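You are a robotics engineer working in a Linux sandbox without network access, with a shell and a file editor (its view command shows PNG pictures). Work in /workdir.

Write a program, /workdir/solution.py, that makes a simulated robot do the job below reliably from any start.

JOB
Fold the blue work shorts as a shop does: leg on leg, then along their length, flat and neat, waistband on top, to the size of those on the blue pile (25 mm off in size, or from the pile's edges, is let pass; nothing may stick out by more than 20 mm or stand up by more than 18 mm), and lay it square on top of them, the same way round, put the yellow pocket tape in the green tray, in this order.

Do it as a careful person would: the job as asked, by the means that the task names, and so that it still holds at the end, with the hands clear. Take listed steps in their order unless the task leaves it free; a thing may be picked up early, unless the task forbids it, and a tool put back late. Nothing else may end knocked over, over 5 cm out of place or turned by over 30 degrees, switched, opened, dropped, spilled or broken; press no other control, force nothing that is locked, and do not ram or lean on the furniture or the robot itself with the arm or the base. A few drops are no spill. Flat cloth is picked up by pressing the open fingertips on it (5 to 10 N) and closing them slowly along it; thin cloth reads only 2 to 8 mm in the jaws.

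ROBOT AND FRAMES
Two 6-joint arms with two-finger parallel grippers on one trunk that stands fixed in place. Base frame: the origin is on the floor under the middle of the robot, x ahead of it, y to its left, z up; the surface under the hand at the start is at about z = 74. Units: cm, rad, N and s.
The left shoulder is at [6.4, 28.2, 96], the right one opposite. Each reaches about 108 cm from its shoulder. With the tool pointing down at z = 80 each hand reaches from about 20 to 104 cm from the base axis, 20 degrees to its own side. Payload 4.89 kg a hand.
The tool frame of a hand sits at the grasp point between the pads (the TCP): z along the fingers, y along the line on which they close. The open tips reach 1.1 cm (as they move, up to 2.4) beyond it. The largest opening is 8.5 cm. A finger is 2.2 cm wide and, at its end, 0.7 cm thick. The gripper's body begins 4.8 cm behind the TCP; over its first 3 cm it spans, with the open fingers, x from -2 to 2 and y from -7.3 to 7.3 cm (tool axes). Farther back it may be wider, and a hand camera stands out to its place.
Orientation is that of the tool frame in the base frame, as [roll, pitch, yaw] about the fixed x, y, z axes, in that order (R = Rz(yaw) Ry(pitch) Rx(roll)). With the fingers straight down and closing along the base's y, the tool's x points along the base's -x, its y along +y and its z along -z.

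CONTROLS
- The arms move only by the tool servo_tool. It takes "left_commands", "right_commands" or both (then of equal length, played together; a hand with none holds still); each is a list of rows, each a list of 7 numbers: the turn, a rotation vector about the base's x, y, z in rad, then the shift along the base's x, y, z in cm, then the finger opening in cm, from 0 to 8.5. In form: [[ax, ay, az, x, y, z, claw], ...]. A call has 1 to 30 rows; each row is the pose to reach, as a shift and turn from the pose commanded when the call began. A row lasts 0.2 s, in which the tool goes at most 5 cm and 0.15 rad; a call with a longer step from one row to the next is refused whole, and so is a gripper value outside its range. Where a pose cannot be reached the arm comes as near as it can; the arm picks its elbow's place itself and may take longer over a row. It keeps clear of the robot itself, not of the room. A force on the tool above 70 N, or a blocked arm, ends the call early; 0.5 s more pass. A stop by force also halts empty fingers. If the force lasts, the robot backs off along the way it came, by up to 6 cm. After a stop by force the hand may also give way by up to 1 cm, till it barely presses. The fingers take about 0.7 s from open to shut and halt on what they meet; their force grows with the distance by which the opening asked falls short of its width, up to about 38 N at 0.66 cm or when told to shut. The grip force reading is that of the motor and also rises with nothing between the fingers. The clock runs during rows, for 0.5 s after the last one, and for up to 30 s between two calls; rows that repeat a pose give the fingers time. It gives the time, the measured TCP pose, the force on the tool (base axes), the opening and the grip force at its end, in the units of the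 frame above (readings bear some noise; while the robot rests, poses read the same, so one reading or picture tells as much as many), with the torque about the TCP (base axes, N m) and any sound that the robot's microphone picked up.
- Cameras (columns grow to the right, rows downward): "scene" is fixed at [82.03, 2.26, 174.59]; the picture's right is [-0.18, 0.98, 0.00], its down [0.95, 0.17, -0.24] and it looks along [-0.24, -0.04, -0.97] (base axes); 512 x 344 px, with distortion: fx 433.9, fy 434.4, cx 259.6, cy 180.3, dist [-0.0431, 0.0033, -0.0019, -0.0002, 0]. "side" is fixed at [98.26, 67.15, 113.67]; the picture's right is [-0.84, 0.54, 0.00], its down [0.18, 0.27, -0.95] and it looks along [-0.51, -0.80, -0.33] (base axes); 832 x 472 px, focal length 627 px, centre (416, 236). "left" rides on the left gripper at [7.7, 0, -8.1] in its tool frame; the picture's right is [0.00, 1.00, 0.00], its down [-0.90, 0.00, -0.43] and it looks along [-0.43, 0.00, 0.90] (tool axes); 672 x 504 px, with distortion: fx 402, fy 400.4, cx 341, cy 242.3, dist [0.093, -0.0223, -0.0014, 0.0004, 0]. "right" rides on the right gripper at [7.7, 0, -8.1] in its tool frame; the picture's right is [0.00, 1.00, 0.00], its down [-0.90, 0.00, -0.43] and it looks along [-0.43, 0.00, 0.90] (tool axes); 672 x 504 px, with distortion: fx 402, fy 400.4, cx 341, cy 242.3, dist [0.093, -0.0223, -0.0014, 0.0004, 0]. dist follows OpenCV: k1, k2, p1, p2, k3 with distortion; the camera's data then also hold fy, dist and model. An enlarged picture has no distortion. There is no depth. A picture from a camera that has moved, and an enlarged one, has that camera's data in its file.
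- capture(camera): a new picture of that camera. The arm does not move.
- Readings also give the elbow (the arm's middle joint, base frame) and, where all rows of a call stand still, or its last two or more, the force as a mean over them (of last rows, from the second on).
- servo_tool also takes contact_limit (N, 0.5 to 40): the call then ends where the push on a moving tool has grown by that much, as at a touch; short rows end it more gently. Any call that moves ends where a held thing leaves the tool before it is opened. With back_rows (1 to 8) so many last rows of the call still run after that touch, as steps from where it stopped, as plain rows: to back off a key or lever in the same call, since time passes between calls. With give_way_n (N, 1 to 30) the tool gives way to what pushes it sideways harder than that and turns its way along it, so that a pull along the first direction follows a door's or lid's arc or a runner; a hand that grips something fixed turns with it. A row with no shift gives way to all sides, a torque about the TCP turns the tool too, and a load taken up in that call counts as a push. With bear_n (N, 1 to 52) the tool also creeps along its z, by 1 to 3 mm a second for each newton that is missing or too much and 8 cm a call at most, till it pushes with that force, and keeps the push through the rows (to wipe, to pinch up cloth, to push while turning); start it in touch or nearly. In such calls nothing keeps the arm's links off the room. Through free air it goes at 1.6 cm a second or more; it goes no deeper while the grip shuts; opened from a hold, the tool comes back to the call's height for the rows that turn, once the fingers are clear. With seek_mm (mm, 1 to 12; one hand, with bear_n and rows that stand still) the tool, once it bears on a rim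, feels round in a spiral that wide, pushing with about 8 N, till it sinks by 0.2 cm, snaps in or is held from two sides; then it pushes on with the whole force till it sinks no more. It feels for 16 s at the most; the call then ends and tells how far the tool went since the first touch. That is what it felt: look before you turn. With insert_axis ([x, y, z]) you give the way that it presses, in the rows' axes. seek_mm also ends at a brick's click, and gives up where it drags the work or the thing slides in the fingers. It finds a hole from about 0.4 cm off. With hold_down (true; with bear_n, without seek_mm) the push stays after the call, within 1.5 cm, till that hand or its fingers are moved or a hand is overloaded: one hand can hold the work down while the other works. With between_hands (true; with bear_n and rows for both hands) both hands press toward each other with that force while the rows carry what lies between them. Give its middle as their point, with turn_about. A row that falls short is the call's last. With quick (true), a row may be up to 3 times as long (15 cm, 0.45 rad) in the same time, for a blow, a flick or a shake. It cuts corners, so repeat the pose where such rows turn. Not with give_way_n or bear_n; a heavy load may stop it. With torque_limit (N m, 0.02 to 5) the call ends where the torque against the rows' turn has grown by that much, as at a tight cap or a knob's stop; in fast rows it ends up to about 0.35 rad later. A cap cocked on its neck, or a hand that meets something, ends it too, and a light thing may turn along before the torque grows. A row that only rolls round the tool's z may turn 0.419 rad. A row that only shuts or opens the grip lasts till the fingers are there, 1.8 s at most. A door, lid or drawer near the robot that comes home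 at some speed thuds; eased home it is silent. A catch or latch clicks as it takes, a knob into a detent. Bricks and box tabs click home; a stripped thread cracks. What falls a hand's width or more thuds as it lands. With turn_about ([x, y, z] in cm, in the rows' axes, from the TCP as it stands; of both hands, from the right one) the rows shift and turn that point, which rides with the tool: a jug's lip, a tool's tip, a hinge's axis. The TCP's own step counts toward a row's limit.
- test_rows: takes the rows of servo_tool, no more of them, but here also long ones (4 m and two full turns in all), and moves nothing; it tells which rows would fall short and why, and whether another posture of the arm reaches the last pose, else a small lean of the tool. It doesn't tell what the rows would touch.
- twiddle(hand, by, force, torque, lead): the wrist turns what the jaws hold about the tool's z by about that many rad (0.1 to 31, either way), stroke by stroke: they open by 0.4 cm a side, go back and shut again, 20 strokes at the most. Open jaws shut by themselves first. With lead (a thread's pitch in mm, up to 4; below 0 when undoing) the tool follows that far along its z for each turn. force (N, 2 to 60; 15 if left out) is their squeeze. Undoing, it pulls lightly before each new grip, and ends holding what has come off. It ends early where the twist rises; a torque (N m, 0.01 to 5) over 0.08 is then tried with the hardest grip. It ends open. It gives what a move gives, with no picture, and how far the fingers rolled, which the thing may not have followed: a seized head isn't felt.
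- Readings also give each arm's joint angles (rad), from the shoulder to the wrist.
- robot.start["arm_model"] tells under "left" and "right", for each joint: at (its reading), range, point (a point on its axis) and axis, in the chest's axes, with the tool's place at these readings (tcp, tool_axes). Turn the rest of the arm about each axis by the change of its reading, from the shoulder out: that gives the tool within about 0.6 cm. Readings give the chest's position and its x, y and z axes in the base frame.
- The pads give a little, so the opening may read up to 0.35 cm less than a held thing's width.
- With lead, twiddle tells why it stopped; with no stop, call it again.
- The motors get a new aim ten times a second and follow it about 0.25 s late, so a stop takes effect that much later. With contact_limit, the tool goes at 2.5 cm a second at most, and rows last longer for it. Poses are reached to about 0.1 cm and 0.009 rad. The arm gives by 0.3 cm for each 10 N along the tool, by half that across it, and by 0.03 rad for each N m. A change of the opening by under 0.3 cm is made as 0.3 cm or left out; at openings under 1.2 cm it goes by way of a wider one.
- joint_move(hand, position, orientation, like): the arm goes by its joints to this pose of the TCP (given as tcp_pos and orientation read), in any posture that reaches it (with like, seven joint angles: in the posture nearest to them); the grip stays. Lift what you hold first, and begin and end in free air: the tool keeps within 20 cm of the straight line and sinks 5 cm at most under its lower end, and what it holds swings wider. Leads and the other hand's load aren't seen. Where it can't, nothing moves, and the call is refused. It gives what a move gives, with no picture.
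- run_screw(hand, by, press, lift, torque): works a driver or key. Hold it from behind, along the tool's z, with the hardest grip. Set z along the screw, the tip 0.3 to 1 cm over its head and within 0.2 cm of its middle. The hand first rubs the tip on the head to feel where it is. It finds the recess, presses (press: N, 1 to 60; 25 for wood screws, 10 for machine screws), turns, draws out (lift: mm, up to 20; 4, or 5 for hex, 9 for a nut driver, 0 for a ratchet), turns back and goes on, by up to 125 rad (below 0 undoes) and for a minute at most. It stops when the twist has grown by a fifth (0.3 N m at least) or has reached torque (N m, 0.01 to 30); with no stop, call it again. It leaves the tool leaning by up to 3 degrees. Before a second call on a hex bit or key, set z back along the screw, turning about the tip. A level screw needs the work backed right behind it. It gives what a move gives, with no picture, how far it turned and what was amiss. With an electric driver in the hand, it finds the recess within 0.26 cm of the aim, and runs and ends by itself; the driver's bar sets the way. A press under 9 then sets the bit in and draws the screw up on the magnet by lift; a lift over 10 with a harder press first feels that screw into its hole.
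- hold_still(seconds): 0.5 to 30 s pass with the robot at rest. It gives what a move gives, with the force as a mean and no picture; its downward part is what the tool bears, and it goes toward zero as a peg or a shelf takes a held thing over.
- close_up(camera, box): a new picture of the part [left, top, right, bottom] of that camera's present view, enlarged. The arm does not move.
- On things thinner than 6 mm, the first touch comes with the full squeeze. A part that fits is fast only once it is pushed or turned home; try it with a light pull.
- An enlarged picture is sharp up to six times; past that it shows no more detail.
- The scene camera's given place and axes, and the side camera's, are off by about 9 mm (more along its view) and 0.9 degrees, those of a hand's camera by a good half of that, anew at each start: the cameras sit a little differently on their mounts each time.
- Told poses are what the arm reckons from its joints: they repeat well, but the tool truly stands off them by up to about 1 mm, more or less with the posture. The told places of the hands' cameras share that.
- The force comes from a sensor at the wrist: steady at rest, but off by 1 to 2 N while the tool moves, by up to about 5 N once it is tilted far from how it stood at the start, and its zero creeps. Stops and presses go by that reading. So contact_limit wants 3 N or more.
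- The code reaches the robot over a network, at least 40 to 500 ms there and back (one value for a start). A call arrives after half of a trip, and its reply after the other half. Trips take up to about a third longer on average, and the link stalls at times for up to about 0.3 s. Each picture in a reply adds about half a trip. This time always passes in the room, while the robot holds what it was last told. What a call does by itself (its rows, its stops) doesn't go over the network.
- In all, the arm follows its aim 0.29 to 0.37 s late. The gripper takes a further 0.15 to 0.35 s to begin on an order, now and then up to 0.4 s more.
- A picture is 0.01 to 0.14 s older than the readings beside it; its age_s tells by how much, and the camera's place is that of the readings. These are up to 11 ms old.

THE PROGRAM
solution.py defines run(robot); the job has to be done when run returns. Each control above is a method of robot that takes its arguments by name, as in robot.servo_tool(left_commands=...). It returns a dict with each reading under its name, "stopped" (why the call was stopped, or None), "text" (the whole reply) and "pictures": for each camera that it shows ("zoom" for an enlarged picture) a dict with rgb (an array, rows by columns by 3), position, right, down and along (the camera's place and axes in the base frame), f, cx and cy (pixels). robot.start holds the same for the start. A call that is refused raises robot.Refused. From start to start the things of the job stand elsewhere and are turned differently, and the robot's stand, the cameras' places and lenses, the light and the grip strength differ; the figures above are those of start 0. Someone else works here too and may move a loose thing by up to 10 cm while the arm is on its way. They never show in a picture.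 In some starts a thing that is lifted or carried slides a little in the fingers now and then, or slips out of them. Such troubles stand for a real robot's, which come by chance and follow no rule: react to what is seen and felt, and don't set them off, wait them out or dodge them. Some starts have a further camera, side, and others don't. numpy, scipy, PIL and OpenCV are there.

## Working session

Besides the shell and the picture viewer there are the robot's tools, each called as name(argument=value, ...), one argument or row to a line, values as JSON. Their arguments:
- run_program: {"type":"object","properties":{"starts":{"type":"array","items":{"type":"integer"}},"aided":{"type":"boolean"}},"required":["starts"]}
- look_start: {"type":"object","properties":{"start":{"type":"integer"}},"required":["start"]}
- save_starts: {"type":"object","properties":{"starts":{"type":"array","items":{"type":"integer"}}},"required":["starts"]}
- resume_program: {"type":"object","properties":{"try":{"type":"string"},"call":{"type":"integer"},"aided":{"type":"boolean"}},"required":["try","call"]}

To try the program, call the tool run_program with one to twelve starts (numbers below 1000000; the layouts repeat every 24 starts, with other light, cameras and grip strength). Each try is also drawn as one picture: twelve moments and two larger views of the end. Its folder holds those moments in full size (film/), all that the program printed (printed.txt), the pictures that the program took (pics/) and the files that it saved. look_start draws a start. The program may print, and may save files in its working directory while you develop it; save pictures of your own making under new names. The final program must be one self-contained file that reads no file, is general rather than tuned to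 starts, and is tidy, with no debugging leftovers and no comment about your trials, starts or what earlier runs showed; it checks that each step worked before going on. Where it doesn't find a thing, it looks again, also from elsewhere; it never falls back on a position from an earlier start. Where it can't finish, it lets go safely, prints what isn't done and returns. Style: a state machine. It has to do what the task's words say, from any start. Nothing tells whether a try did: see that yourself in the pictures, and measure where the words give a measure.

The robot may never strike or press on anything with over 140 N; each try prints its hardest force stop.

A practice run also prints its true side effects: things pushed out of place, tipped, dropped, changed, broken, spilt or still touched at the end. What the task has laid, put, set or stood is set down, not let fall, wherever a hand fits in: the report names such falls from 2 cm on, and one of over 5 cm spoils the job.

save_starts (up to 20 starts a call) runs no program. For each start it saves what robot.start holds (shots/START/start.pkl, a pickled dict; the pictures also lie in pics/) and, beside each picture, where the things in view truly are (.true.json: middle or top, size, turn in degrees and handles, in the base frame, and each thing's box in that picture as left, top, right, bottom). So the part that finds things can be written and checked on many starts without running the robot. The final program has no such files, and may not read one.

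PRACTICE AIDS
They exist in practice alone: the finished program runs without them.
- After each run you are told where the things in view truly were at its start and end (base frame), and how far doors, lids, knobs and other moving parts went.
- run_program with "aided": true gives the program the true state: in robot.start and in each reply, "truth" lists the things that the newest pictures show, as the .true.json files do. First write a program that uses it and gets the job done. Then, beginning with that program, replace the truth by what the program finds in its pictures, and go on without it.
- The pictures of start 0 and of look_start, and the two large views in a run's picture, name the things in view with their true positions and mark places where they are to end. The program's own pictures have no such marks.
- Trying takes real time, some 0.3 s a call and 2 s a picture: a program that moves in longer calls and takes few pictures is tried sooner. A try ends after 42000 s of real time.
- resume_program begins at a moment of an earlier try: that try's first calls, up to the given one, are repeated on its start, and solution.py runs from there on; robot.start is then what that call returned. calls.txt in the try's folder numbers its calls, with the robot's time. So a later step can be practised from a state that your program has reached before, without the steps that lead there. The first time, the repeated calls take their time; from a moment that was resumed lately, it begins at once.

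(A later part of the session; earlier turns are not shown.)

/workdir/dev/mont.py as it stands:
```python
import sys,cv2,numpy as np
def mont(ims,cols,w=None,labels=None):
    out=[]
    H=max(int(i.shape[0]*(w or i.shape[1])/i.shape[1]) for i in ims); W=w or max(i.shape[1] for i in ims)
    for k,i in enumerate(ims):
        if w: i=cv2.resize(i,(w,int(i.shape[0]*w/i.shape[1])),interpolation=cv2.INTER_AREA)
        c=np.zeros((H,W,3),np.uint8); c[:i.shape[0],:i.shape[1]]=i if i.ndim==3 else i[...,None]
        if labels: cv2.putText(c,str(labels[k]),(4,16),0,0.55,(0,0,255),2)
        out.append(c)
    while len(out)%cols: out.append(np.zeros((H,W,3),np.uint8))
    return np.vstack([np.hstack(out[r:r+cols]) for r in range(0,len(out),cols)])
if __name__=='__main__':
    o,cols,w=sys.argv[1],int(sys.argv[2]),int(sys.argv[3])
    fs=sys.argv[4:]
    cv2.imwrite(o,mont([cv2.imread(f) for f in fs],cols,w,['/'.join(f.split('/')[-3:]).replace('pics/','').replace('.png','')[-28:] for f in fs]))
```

```bash
cd /workdir; cat dev/dbg.py dev/e12.py dev/mk.sh dev/all.sh; cat dev/ideal.py; ls dev; ls runs
```

```text
import time, pickle, traceback
np.set_printoptions(precision=1, suppress=True, linewidth=220, legacy='1.25')
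T0 = time.time()
LOG = open('log.txt', 'w')
def log(*a): print(*a, file=LOG, flush=True)
def r1(v): return np.round(np.array(v, float), 1).tolist()
HEAPS = {0: (87.1, 3.3), 1: (76.9, -0.4), 2: (91.5, 17.5), 3: (76.5, -0.6), 4: (77.9, 15.9), 5: (88.6, 5.3), 6: (46.7, 5.7), 7: (84.2, 0.5), 8: (84.7, -3.9), 9: (77.6, -0.5), 10: (81.2, -0.4), 11: (58.1, 1.4), 12: (78.3, 5.8), 13: (81.3, 4.2), 14: (90.3, 14.0), 15: (74.2, 2.3), 16: (74.3, 0.9), 17: (79.1, 6.2), 18: (75.4, 16.9), 19: (75.6, 7.8), 20: (86.5, 16.5), 21: (60.2, 0.4), 22: (84.6, 5.6), 23: (89.9, -2.8)}
class Spy:
    """dev only: logs every call"""
    def __init__(s, robot):
        s.r = robot; s.start = {'arm_model': {h: {'point': [[6.0, 42.0 * SIDE[h], 0.0]]} for h in HANDS}, 'chest position': [0, 0, 96.0], **robot.start}; s.Refused = robot.Refused; s.n = 0; s.last = robot.start; s.truth = robot.start.get('truth'); s.tag = ''; s.known = None; s.body = None
    def shorts(s):
        for t in s.truth or []:
            if 'own_corners' in t: s.known = t
        return s.known
    def __getattr__(s, name):
        def call(**kw):
            r = getattr(s.r, name)(**kw); s.n += 1
            s.truth = r.get('truth', s.truth)
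            if name == 'capture':
                p = dict(r['pictures'][kw['camera']]); l = s.last
                p['state'] = {k: v for k, v in l.items() if k.startswith(('left_', 'right_'))}; p['truth'] = s.truth; p['camera'] = kw['camera']; p['tag'] = s.tag
                p['mounting'] = s.body.mounting.get(kw['camera'], np.zeros(6))
                p['rgb'] = cv2.imencode('.png', p['rgb'], [cv2.IMWRITE_PNG_COMPRESSION, 1])[1]
                pickle.dump(p, open('cap%03d.pkl' % s.n, 'wb'))
                log('  #%d capture %s %s' % (s.n, kw['camera'], s.tag))
            elif 'left_tcp_pos' in r:
                s.last = r
                n = len(kw.get('left_commands', kw.get('right_commands', [])))
                log('  #%d rows %d wall %.0f t %.1f' % (s.n, n, time.time() - T0, r['time']), (r['stopped'] or '')[:110],
                    *['%s %s F%s o%.2f' % (h[0].upper(), np.array(r[h + '_tcp_pos']), np.array(r[h + '_wrist_force']), r[h + '_opening']) for h in HANDS if h + '_commands' in kw])
                for line in r['text'].split('\n'):
                    if any(w in line for w in ('out of reach', 'short by', 'sound', 'heard', 'slip', 'left the')): log('     !', line[:220])
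                t = s.shorts()
                if t: log('       own', t['own_corners'], 'neck', t['neck'], 'top', t['top_z'], 'open', t['lies_open'])
            return r
        return call
def gaze(eye, target):
    sight = unit(target - eye); y = unit(np.cross(UP, sight)); z = turn(y, 15.5) @ sight
    rot = np.column_stack([np.cross(y, z), y, z]); return Pose(eye - rot @ Body.CAMERA, rot, WIDE)
class Logged(Job):
    CAP = 270.0
    def __init__(s, robot):
        s.spy = Spy(robot); super().__init__(s.spy); s.spy.body = s.body; t = s.spy.shorts()
        s.layout = robot.layout if type(robot).__name__ == 'Mock' else t and min(HEAPS, key=lambda n: dist(HEAPS[n], t['centre'][:2]))
        s.trail = []
    def tag(s, t): s.spy.tag = t; log('==', t)
    def snap(s, *cams):
        for c in cams:
            try: s.body.capture(c)
            except s.spy.Refused: pass
    def own(s, frame):
        t = s.spy.shorts()
        if not t: return ''
        f = lambda q: r1([*frame.local(q[:2]), q[2]])
        return 'C %s W %s %s H %s %s top %s box %s' % (f(t['neck']), *[f(t['own_corners'][k]) for k in (2, 3, 0, 1)], t['top_z'], [f(q)[:2] for q in t.get('corners', [])])
    def step(s, state):
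        s.tag(state.name); s.trail.append(state.name)
        if s.spy.last['time'] > s.CAP and state not in (State.CHECK_STACK, State.STOW_TAPE, State.CHECK_TAPE): print('time cap'); return State.GIVE_UP
        try: nxt = super().step(state)
        except (Trouble, s.spy.Refused) as e: log('TROUBLE', repr(e)[:300]); s.tag('trouble'); s.snap('scene', 'side'); raise
        sc = s.scene
        if state is State.CALIBRATE:
            log('mount', {h: np.round(m, 2).tolist() for h, m in s.body.mounting.items()}, 'pile', sc.pile.origin, sc.pile.yaw, 'tray', sc.tray.origin, sc.tray.yaw, 'tape', sc.tape.origin, 'table', sc.table.middle, sc.table.yaw, sc.table.half)
            log([t for t in s.spy.truth or [] if 'own_corners' not in t])
        if state is State.INSPECT and s.shorts: log('area', s.shorts.area, 'waist', s.waist)
        if state in (State.LEG_ON_LEG, State.CHECK_LEGS) and s.doubled: log('doubled', s.doubled.origin, s.doubled.yaw, s.own(s.doubled), 'twist', s.hands.twist)
        if state is State.CHECK_LEGS and s.shorts:
            shape = s.doubled.place(HALF_SHORTS); log('covers', s.shorts.covers(shape, sc.table, 2.5), 'beyond', s.shorts.beyond(shape), 'pile', sc.pile.origin, sc.pile.yaw); s.snap('side')
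        return nxt
    def run(s):
        try: super().run()
        except Exception: log(traceback.format_exc()); print(traceback.format_exc()[-700:]); s.snap('scene', 'side', 'left', 'right')
        print(' '.join(s.trail), 't %.0f' % s.spy.last['time'])
def restore(s, mount, pile, tray, tape, table):
    s.body.mounting.update({h: np.array(m) for h, m in mount.items()}); sc = s.scene
    sc.pile, sc.tray, sc.tape = Frame(*pile), Frame(*tray), Frame(tape, 0.0)
    t = sc.table = Table.__new__(Table); t.middle, t.yaw, t.half = np.array(table[0]), table[1], np.array(table[2])
    t.inward = direction(t.yaw); t.across = left_of(t.inward); t.mask = t.clearance(Grid.XY) > 0.0
    for h in HANDS:
        if s.body.opening(h) > 1.6: s.body.aim[h] = s.body.aim[h]._replace(grip=min(s.body.opening(h), WIDE))
R36 = ({'left': [0.17, -0.08, -0.0, 0.07, 0.23, -0.05], 'right': [-0.17, 0.27, 0.29, 0.32, 0.29, 0.09]}, ([73.3, -18.2], -17.3), ([55.4, -35.9], 90.0), [52.9, -21.4], ([78.4, -6.4], 0.0, [30.8, 54.8]))
class Dev(Logged):
    CAP = 330.0
    def views(s):
        P = s.scene.pile; old = s.spy.tag; s.spy.tag = 'low'
        s.hands.look({'left': gaze(at(P.place((-2.0, -36.0)), TABLE_Z + 16.0), at(P.place((12.0, 10.0)), PILE_TOP))}); s.snap('side'); s.spy.tag = old
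    def step(s, state):
        if state in (State.PRESS, State.CHECK_STACK): s.CAP += 20
        nxt = super().step(state)
        if state in (State.STACK, State.PRESS): log('on pile', s.own(s.scene.pile)); print(state.name, s.own(s.scene.pile)[:120])
        if state is State.CHECK_STACK and nxt is not State.PRESS:
            log('truth', s.spy.truth)
            try: s.views()
            except Trouble as e: log('no low view', e)
        return nxt
def run(robot): Dev(robot).run()
cd /workdir/dev; cat core.py job.py dbg.py $1 > ../solution.py
cd /workdir/dev; sh mk.sh ${3:-e12.py}
(python3 ideal.py $1 > /tmp/m1.txt 2>&1 &  python3 ideal.py $2 > /tmp/m2.txt 2>&1; wait); cat /tmp/m1.txt /tmp/m2.txt | grep -v '^STACK C\|^PRESS C' | uniq -c | sed 's/^ *1 //; s/SURVEY CALIBRATE PARK_TAPE INSPECT LIFT_HEAP TAKE_TAIL SPREAD INSPECT/../; s/OPEN_OUT INSPECT LEG_ON_LEG CHECK_LEGS FOLD STACK CHECK_STACK PRESS CHECK_STACK STOW_TAPE CHECK_TAPE/OK/' | cut -c1-520
"""mock with the cloth set to its ideal state after each step: checks reach and plans per layout"""
from mock import *
def go(n,slips=()):
    d=f'/tmp/mock/{n}'; os.makedirs(d,exist_ok=True); os.chdir(d); os.system('rm -f *')
    spec=importlib.util.spec_from_file_location('sol','/workdir/solution.py'); sol=importlib.util.module_from_spec(spec); spec.loader.exec_module(sol)
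    m=Mock(n,None,slips); S=sol.State; notes=[]
    def put(frame,ab,z=74.3): c=m.cloth; c.x=np.c_[frame.place(ab),np.full(len(ab),z)]; c.v[:]=0; c.awake=0
    class J(sol.Dev):
        def step(s,state):
            w=len(m.warn); nxt=super().step(state); a,b=-m.cloth.uv[:,0],m.cloth.uv[:,1]; sc=s.scene
            if state is S.SPREAD and s.visits[state]>=2: f=sc.place_to_spread(); put(sol.Frame(f.place((30,0)),f.yaw-12),np.c_[np.where(a>-29,a,-29+(a+29)*0.3),b]); notes.append('spread %s %.0f'%(f.origin,f.yaw))
            if state is S.OPEN_OUT and nxt is S.INSPECT: f=sc.place_to_open_out(); put(f,np.c_[a+2,b]); notes.append('open %s %.0f'%(f.origin,f.yaw))
            if state is S.LEG_ON_LEG and nxt is S.CHECK_LEGS: put(s.doubled,np.c_[a,abs(b)]); notes.append('double %s %.0f'%(s.doubled.origin,s.doubled.yaw))
            if state is S.STACK: put(sc.pile,np.c_[abs(a+26.8),abs(b)],77.8)
            if len(m.warn)>w:
                ws=[x for x in m.warn[w:] if 'overstretch' not in x]
                if ws: notes.append('WARN %s %s'%(state.name,ws[::max(1,len(ws)//2)][:3]))
            return nxt
        def fling(s,reach,span):
            r=super().fling(reach,span); s.reach=reach; return r
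    j=J(m); old=j.hands.longest_drape
    def ld(ends,drag,depth,longest,roll=0.0):
        p=old(ends,drag,depth,longest,roll)
        if p: notes.append('run%.0f'%min(sol.dist(p[0][h].tip[:2],p[-1][h].tip[:2]) for h in p[0]))
        return p
    j.hands.longest_drape=ld; oldp=j.hands.pat
    def pat(hand,places,yaw,height): notes.append('pats %d'%sum(bool(j.hands.pinch_options(hand,xy,yaw,30,height-0.6)) for xy in places)); oldp(hand,places,yaw,height)
    j.hands.pat=pat; j.run(); print('## layout',n,'reach',getattr(j,'reach',None),'|',' | '.join(notes))
for n in map(int,sys.argv[1].split(',')): go(n,[float(x) for x in sys.argv[2].split(',')] if len(sys.argv)>2 else ())
all.sh
c1.py
c2.py
chain.py
chain2.py
chain3.py
core.py
core_e11.py
core_e12.py
core_e4.py
core_e5.py
dbg.py
e1.py
e10.py
e11.py
e12.py
e2.py
e3.py
e4.py
e5.py
e6.py
geo.py
ideal.py
job.py
job_e11.py
job_e12.py
kin.py
lays.pkl
lib0.py
m1.png
m15.png
m2.png
m3.png
m9.png
maps.py
mk.sh
mk36.py
mock.py
mont.py
off.py
r1.py
r11.py
r12.py
r13.py
r14.py
r15.py
r16.py
r17.py
r18.py
r19.py
r2.py
r3.py
r4.py
r5.py
r6.py
s1.py
s2.py
s3.py
s4.py
six.sh
skills.py
skills_e4.py
skills_e5.py
t1.py
t2.py
t3.py
v1.py
v2.py
v3.py
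w1.py
w2.py
w3.py
w4.py
w5.py
w6.py
w7.py
002_start1
004_start3
005_start15
005_start3
005_start9
006_start0
006_start1
006_start11
006_start17
006_start2
006_start22
006_start23
006_start5
006_start6
006_start7
006_start8
006_start9
007_start12
007_start13
007_start15
007_start16
007_start19
007_start3
008_start13
008_start15
008_start3
009_start12
009_start13
009_start15
009_start17
009_start21
009_start3
010_start25
010_start29
010_start34
010_start36
010_start43
010_start47
011_start25
011_start29
011_start34
011_start36
011_start43
011_start47
012_start36
013_start36
014_start24
014_start28
014_start30
014_start31
014_start49
014_start71
```

```bash
cd /workdir/dev; cat s1.py; cat off.py; cat r12.py; cat s2.py; python3 s1.py 014_start24 014_start28 014_start30 2>&1 | tail -30; cp /tmp/a.png /tmp/a1.png; python3 s1.py 014_start31 014_start49 014_start71 2>&1 | tail -30; cp /tmp/a.png /tmp/a2.png
```

```text
"""INSPECT views of a run, in order, with truth marks"""
from r12 import *
def insp(run,tags=('INSPECT',),px=4.6,half=(36,46)):
    ims=[]; sc=scene_of(run); c=(sc.table.middle[0]-5,sc.table.middle[1]+22) if abs(sc.table.yaw)<20 else (80,8)
    for g in groups(run):
        if g[0]['tag'] in tags:
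            ps=[p for p in g if p['camera'] in HANDS]
            if not ps: continue
            if g[0]['tag']=='CHECK_LEGS': ps=ps[:1]
            im=zoom(ps,c,half,74.7,px,2.5)
            cv2.putText(im,'%s %s #%d'%(run[4:],g[0]['tag'][:5],g[0]['n']),(30,im.shape[0]-8),0,0.5,(0,255,255),1); ims.append(im)
    return ims
if __name__=='__main__':
    ims=[]
    for r in sys.argv[1].split(','): ims+=insp(r,sys.argv[2].split(',') if len(sys.argv)>2 else ('INSPECT',))[1:]
    cv2.imwrite('/tmp/a.png',mont(ims,4,470))
import sys,pickle,glob,re; sys.path.insert(0,'/workdir/dev')
from core import *
from mont import mont
np.set_printoptions(precision=1,suppress=True,linewidth=220)
S0=pickle.load(open('/workdir/shots/3/start.pkl','rb'))
ARM={h:Arm(S0,h) for h in HANDS}
def cap(f):
    p=pickle.load(open(f,'rb')); p['rgb']=cv2.imdecode(p['rgb'],1); s=p['state']
    if 'mounting' in p: p=remounted(p,p['mounting'])
    p['hidden']=robot_mask(p,p['camera'],{h:(ARM[h],np.array(s[h+'_tcp_pos']),Rotation.from_euler('xyz',s[h+'_orientation']).as_matrix(),s[h+'_opening']) for h in HANDS})
    return p
def caps(run): return sorted(glob.glob(f'/workdir/runs/{run}/**/cap*.pkl',recursive=True))
def show(img):
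    "grid image -> robot's view (x up, y left), BGR"
    if img.ndim==2: img=np.dstack([img.astype(np.uint8)*255]*3)
    return np.ascontiguousarray(img.transpose(1,0,2)[::-1,::-1,::-1])
def poly(img,pts,col,closed=True,w=1): cv2.polylines(img,[Grid.cells(pts).reshape(-1,1,2)],closed,col,w)
def dot(img,p,col,r=4): cv2.circle(img,tuple(int(v) for v in Grid.cells(np.asarray(p)[:2])),r,col,-1)
def ortho_of(ps,z=74.7,box=(35,125,-55,65),scale=1,own=True):
    img=np.zeros(Grid.SHAPE+(3,),np.uint8)
    for p in ps:
        v=TopView(p,z); img[v.seen]=v.rgb[v.seen]
    img=(255*(img/255.)**0.7).astype(np.uint8)
    if own:
        for t in ps[-1]['truth'] or []:
            if 'own_corners' in t:
                for k,c in enumerate(t['own_corners']+[t['neck']]): dot(img,c,[(255,0,0),(255,0,0),(0,255,0),(0,255,0),(255,255,0)][k],3)
    (c0,r0),(c1,r1)=Grid.cells((box[0],box[2])),Grid.cells((box[1],box[3]))
    return show(img[r0:r1,c0:c1])
def groups(run):
    G=[]
    for f in caps(run):
        p=cap(f); p['n']=int(f[-7:-4])
        if G and G[-1][-1]['tag']==p['tag'] and G[-1][-1]['n']==p['n']-1: G[-1].append(p)
        else: G.append([p])
    return G
def raw(p):
    im=(255*(p['rgb']/255.)**0.7).astype(np.uint8)[...,::-1]
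    return np.ascontiguousarray(im[::-1,::-1] if p['camera'] in HANDS and np.array(p['down'])[2]>0.3 else im)
def zoom(p,c,half=22,z=75.0,px=18,gain=2.0,ticks=True):
    "top view around c, x up / y left, ticks each 10 cm"
    hx,hy=(half,half) if np.isscalar(half) else half
    X,Y=np.meshgrid(c[0]+hx-np.arange(int(2*hx*px))/px,c[1]+hy-np.arange(int(2*hy*px))/px,indexing='ij')
    ps=p if isinstance(p,list) else [p]; out=np.zeros(X.shape+(3,),np.uint8)
    for q in ps:
        pix,d=project(q,np.dstack([X,Y,np.full(X.shape,z)]))
        ok=cv2.remap(np.uint8(~q['hidden']),pix,None,cv2.INTER_NEAREST).astype(bool)&(d>1)
        if len(ps)==1: ok[:]=True
        out[ok]=cv2.remap(q['rgb'],pix,None,cv2.INTER_CUBIC)[ok]
    im=np.ascontiguousarray((255*(1-np.exp(-gain*out/255.)) /(1-np.exp(-gain))).astype(np.uint8)[...,::-1])
    if ticks:
        for x in range(0,140,10):
            for y in range(-80,80,10):
                u,v=int((c[1]+hy-y)*px),int((c[0]+hx-x)*px); cv2.drawMarker(im,(u,v),(0,0,255),0,5)
                if 0<v<im.shape[0] and 0<=u<10*px: cv2.putText(im,str(x),(2,v),0,0.4,(0,0,255),1)
                if 0<u<im.shape[1] and 0<=v<10*px: cv2.putText(im,str(y),(u,10),0,0.4,(0,0,255),1)
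    for t in ps[-1]['truth'] or []:
        if 'own_corners' in t:
            for k,q in enumerate(t['own_corners']+[t['neck']]): cv2.circle(im,(int((c[1]+hy-q[1])*px),int((c[0]+hx-q[0])*px)),4,[(0,0,255),(0,128,255),(0,255,0),(0,160,0),(0,255,255)][k],-1)
    return im
from off import *
import importlib.util
exec(open('/workdir/dev/job.py').read())
import ast
def scene_of(run):
    L=[l for l in open(f'/workdir/runs/{run}/log.txt') if l.startswith('mount')][-1]
    v=[float(x) for x in re.findall(r'-?\d+\.?\d*(?:e-?\d+)?',L[L.index('pile'):])]
    sc=Scene(ARM); sc.pile,sc.tray,sc.tape=Frame(v[0:2],v[2]),Frame(v[3:5],v[5]),Frame(v[6:8],0)
    t=sc.table=Table.__new__(Table); t.middle,t.yaw,t.half=np.array(v[8:10]),v[10],np.array(v[11:13]); t.inward=direction(t.yaw); t.across=left_of(t.inward); t.mask=t.clearance(Grid.XY)>0
    return sc
if __name__=='__main__':
  ims=[]
  for r in sys.argv[1].split(','):
    sc=scene_of(r)
    for g in groups(r):
        if g[0]['tag']!='TAKE_TAIL': continue
        sh=sc.shorts(g[:1]); c=(76,12); im=zoom(g[:1],c,(22,26),74.7,9,2.5)
        px=lambda p:(int((c[1]+26-p[1])*9),int((c[0]+22-p[0])*9))
        for tip,way,ang in corners(sh.mask,3.0): cv2.circle(im,px(tip),7,(255,0,255),1); cv2.putText(im,'%d'%ang,px(tip-3*way),0,0.5,(255,0,255),1)
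        cv2.polylines(im,[np.array([px(p) for p in Grid.outline(sh.mask)])],True,(0,255,0),1)
        cv2.putText(im,r,(30,im.shape[0]-8),0,0.5,(0,255,255),1); ims.append(im)
  cv2.imwrite('/tmp/a.png',mont(ims,4,468))
import re,sys,collections
for r in sys.argv[1].split(','):
    tot=collections.defaultdict(lambda:[0,0,0]); pw=pt=0; tag=''; k=0; out=[]
    for l in open(f'/workdir/runs/{r}/log.txt'):
        if l.startswith('=='): tag=l.split()[1]; k=0
        m=re.match(r'  #(\d+) rows (\d+) wall (\d+) t ([\d.]+)',l)
        if m:
            w,t=float(m[3]),float(m[4]); k+=1; e=tot[tag,k]; e[0]+=1; e[1]+=w-pw; e[2]+=t-pt
            if m[2]=='12' and tag in('REGRIP','OPEN_OUT','LEG_ON_LEG','FOLD','LIFT_HEAP','TAKE_TAIL'): out.append('%s %.1f/%.0f'%(tag[:4],t-pt,w-pw))
            pw,pt=w,t
    print(r,out)
    if len(sys.argv)>2:
        for (tag,k),e in tot.items(): print('  ',tag,k,'n',e[0],'wall %.0f t %.1f'%(e[1]/e[0],e[2]/e[0]))
Traceback (most recent call last):
  File "/workdir/dev/s1.py", line 16, in <module>
    cv2.imwrite('/tmp/a.png',mont(ims,4,470))
                             ~~~~^^^^^^^^^^^
  File "/workdir/dev/mont.py", line 4, in mont
    H=max(int(i.shape[0]*(w or i.shape[1])/i.shape[1]) for i in ims); W=w or max(i.shape[1] for i in ims)
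ValueError: max() iterable argument is empty
Traceback (most recent call last):
  File "/workdir/dev/s1.py", line 16, in <module>
    cv2.imwrite('/tmp/a.png',mont(ims,4,470))
                             ~~~~^^^^^^^^^^^
  File "/workdir/dev/mont.py", line 4, in mont
    H=max(int(i.shape[0]*(w or i.shape[1])/i.shape[1]) for i in ims); W=w or max(i.shape[1] for i in ims)
ValueError: max() iterable argument is empty
```

```bash
cd /workdir/dev; python3 s1.py 014_start24,014_start28,014_start30 2>&1 | tail -30; cp /tmp/a.png /tmp/a1.png; python3 s1.py 014_start31,014_start49,014_start71 2>&1 | tail -30; cp /tmp/a.png /tmp/a2.png; python3 -c "
import cv2
for f in '12': print(cv2.imread('/tmp/a%s.png'%f).shape)"; for r in 24 28 30 31 49 71; do tail -n 3 ../runs/014_start$r/printed.txt | cut -c1-700; done
```

```text
(2202, 1880, 3)
(2202, 1880, 3)
Not done: fold the shorts and lay them on the pile
Not done: put the tape in the tray
SURVEY CALIBRATE PARK_TAPE INSPECT LIFT_HEAP TAKE_TAIL SPREAD INSPECT REGRIP SPREAD INSPECT REGRIP SPREAD INSPECT REGRIP SPREAD INSPECT OPEN_OUT INSPECT REGRIP SPREAD INSPECT OPEN_OUT INSPECT LEG_ON_LEG CHECK_LEGS CHECK_LEGS LEG_ON_LEG CHECK_LEGS t 350
Not done: fold the shorts and lay them on the pile
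Not done: put the tape in the tray
SURVEY CALIBRATE PARK_TAPE INSPECT LIFT_HEAP TAKE_TAIL TAKE_TAIL SPREAD INSPECT REGRIP SPREAD INSPECT OPEN_OUT REGRIP SPREAD INSPECT REGRIP SPREAD INSPECT REGRIP SPREAD INSPECT REGRIP SPREAD INSPECT REGRIP SPREAD INSPECT LIFT_HEAP TAKE_TAIL SPREAD t 347
Not done: fold the shorts and lay them on the pile
Not done: put the tape in the tray
SURVEY CALIBRATE PARK_TAPE INSPECT LIFT_HEAP TAKE_TAIL SPREAD INSPECT REGRIP SPREAD INSPECT OPEN_OUT INSPECT REGRIP SPREAD INSPECT REGRIP SPREAD INSPECT REGRIP SPREAD INSPECT OPEN_OUT INSPECT REGRIP SPREAD t 345
STOW_TAPE: no view of that place
Not done: put the tape in the tray
SURVEY CALIBRATE PARK_TAPE INSPECT INSPECT INSPECT LIFT_HEAP TAKE_TAIL SPREAD INSPECT REGRIP SPREAD INSPECT OPEN_OUT INSPECT PARK_TAPE PARK_TAPE PARK_TAPE PARK_TAPE INSPECT LEG_ON_LEG CHECK_LEGS FOLD STACK CHECK_STACK PRESS CHECK_STACK STOW_TAPE STOW_TAPE STOW_TAPE STOW_TAPE STOW_TAPE STOW_TAPE STOW_TAPE STOW_TAPE STOW_TAPE STOW_TAPE STOW_TAPE STOW_TAPE STOW_TAPE STOW_TAPE STOW_TAPE STOW_TAPE STOW_TAPE STOW_TAPE STOW_TAPE STOW_TAPE t 282
Not done: fold the shorts and lay them on the pile
Not done: put the tape in the tray
SURVEY CALIBRATE PARK_TAPE INSPECT LIFT_HEAP TAKE_TAIL INSPECT LIFT_HEAP TAKE_TAIL SPREAD INSPECT REGRIP SPREAD INSPECT REGRIP SPREAD INSPECT OPEN_OUT INSPECT LEG_ON_LEG SPREAD SPREAD SPREAD SPREAD SPREAD SPREAD SPREAD SPREAD SPREAD SPREAD SPREAD SPREAD SPREAD SPREAD SPREAD SPREAD SPREAD t 261
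Not done: fold the shorts and lay them on the pile
Not done: put the tape in the tray
SURVEY CALIBRATE PARK_TAPE PARK_TAPE INSPECT LIFT_HEAP TAKE_TAIL SPREAD TAKE_TAIL SPREAD INSPECT REGRIP SPREAD INSPECT REGRIP SPREAD INSPECT REGRIP SPREAD INSPECT OPEN_OUT INSPECT REGRIP SPREAD INSPECT REGRIP SPREAD SPREAD SPREAD SPREAD SPREAD SPREAD SPREAD SPREAD SPREAD SPREAD SPREAD SPREAD SPREAD SPREAD t 329
```

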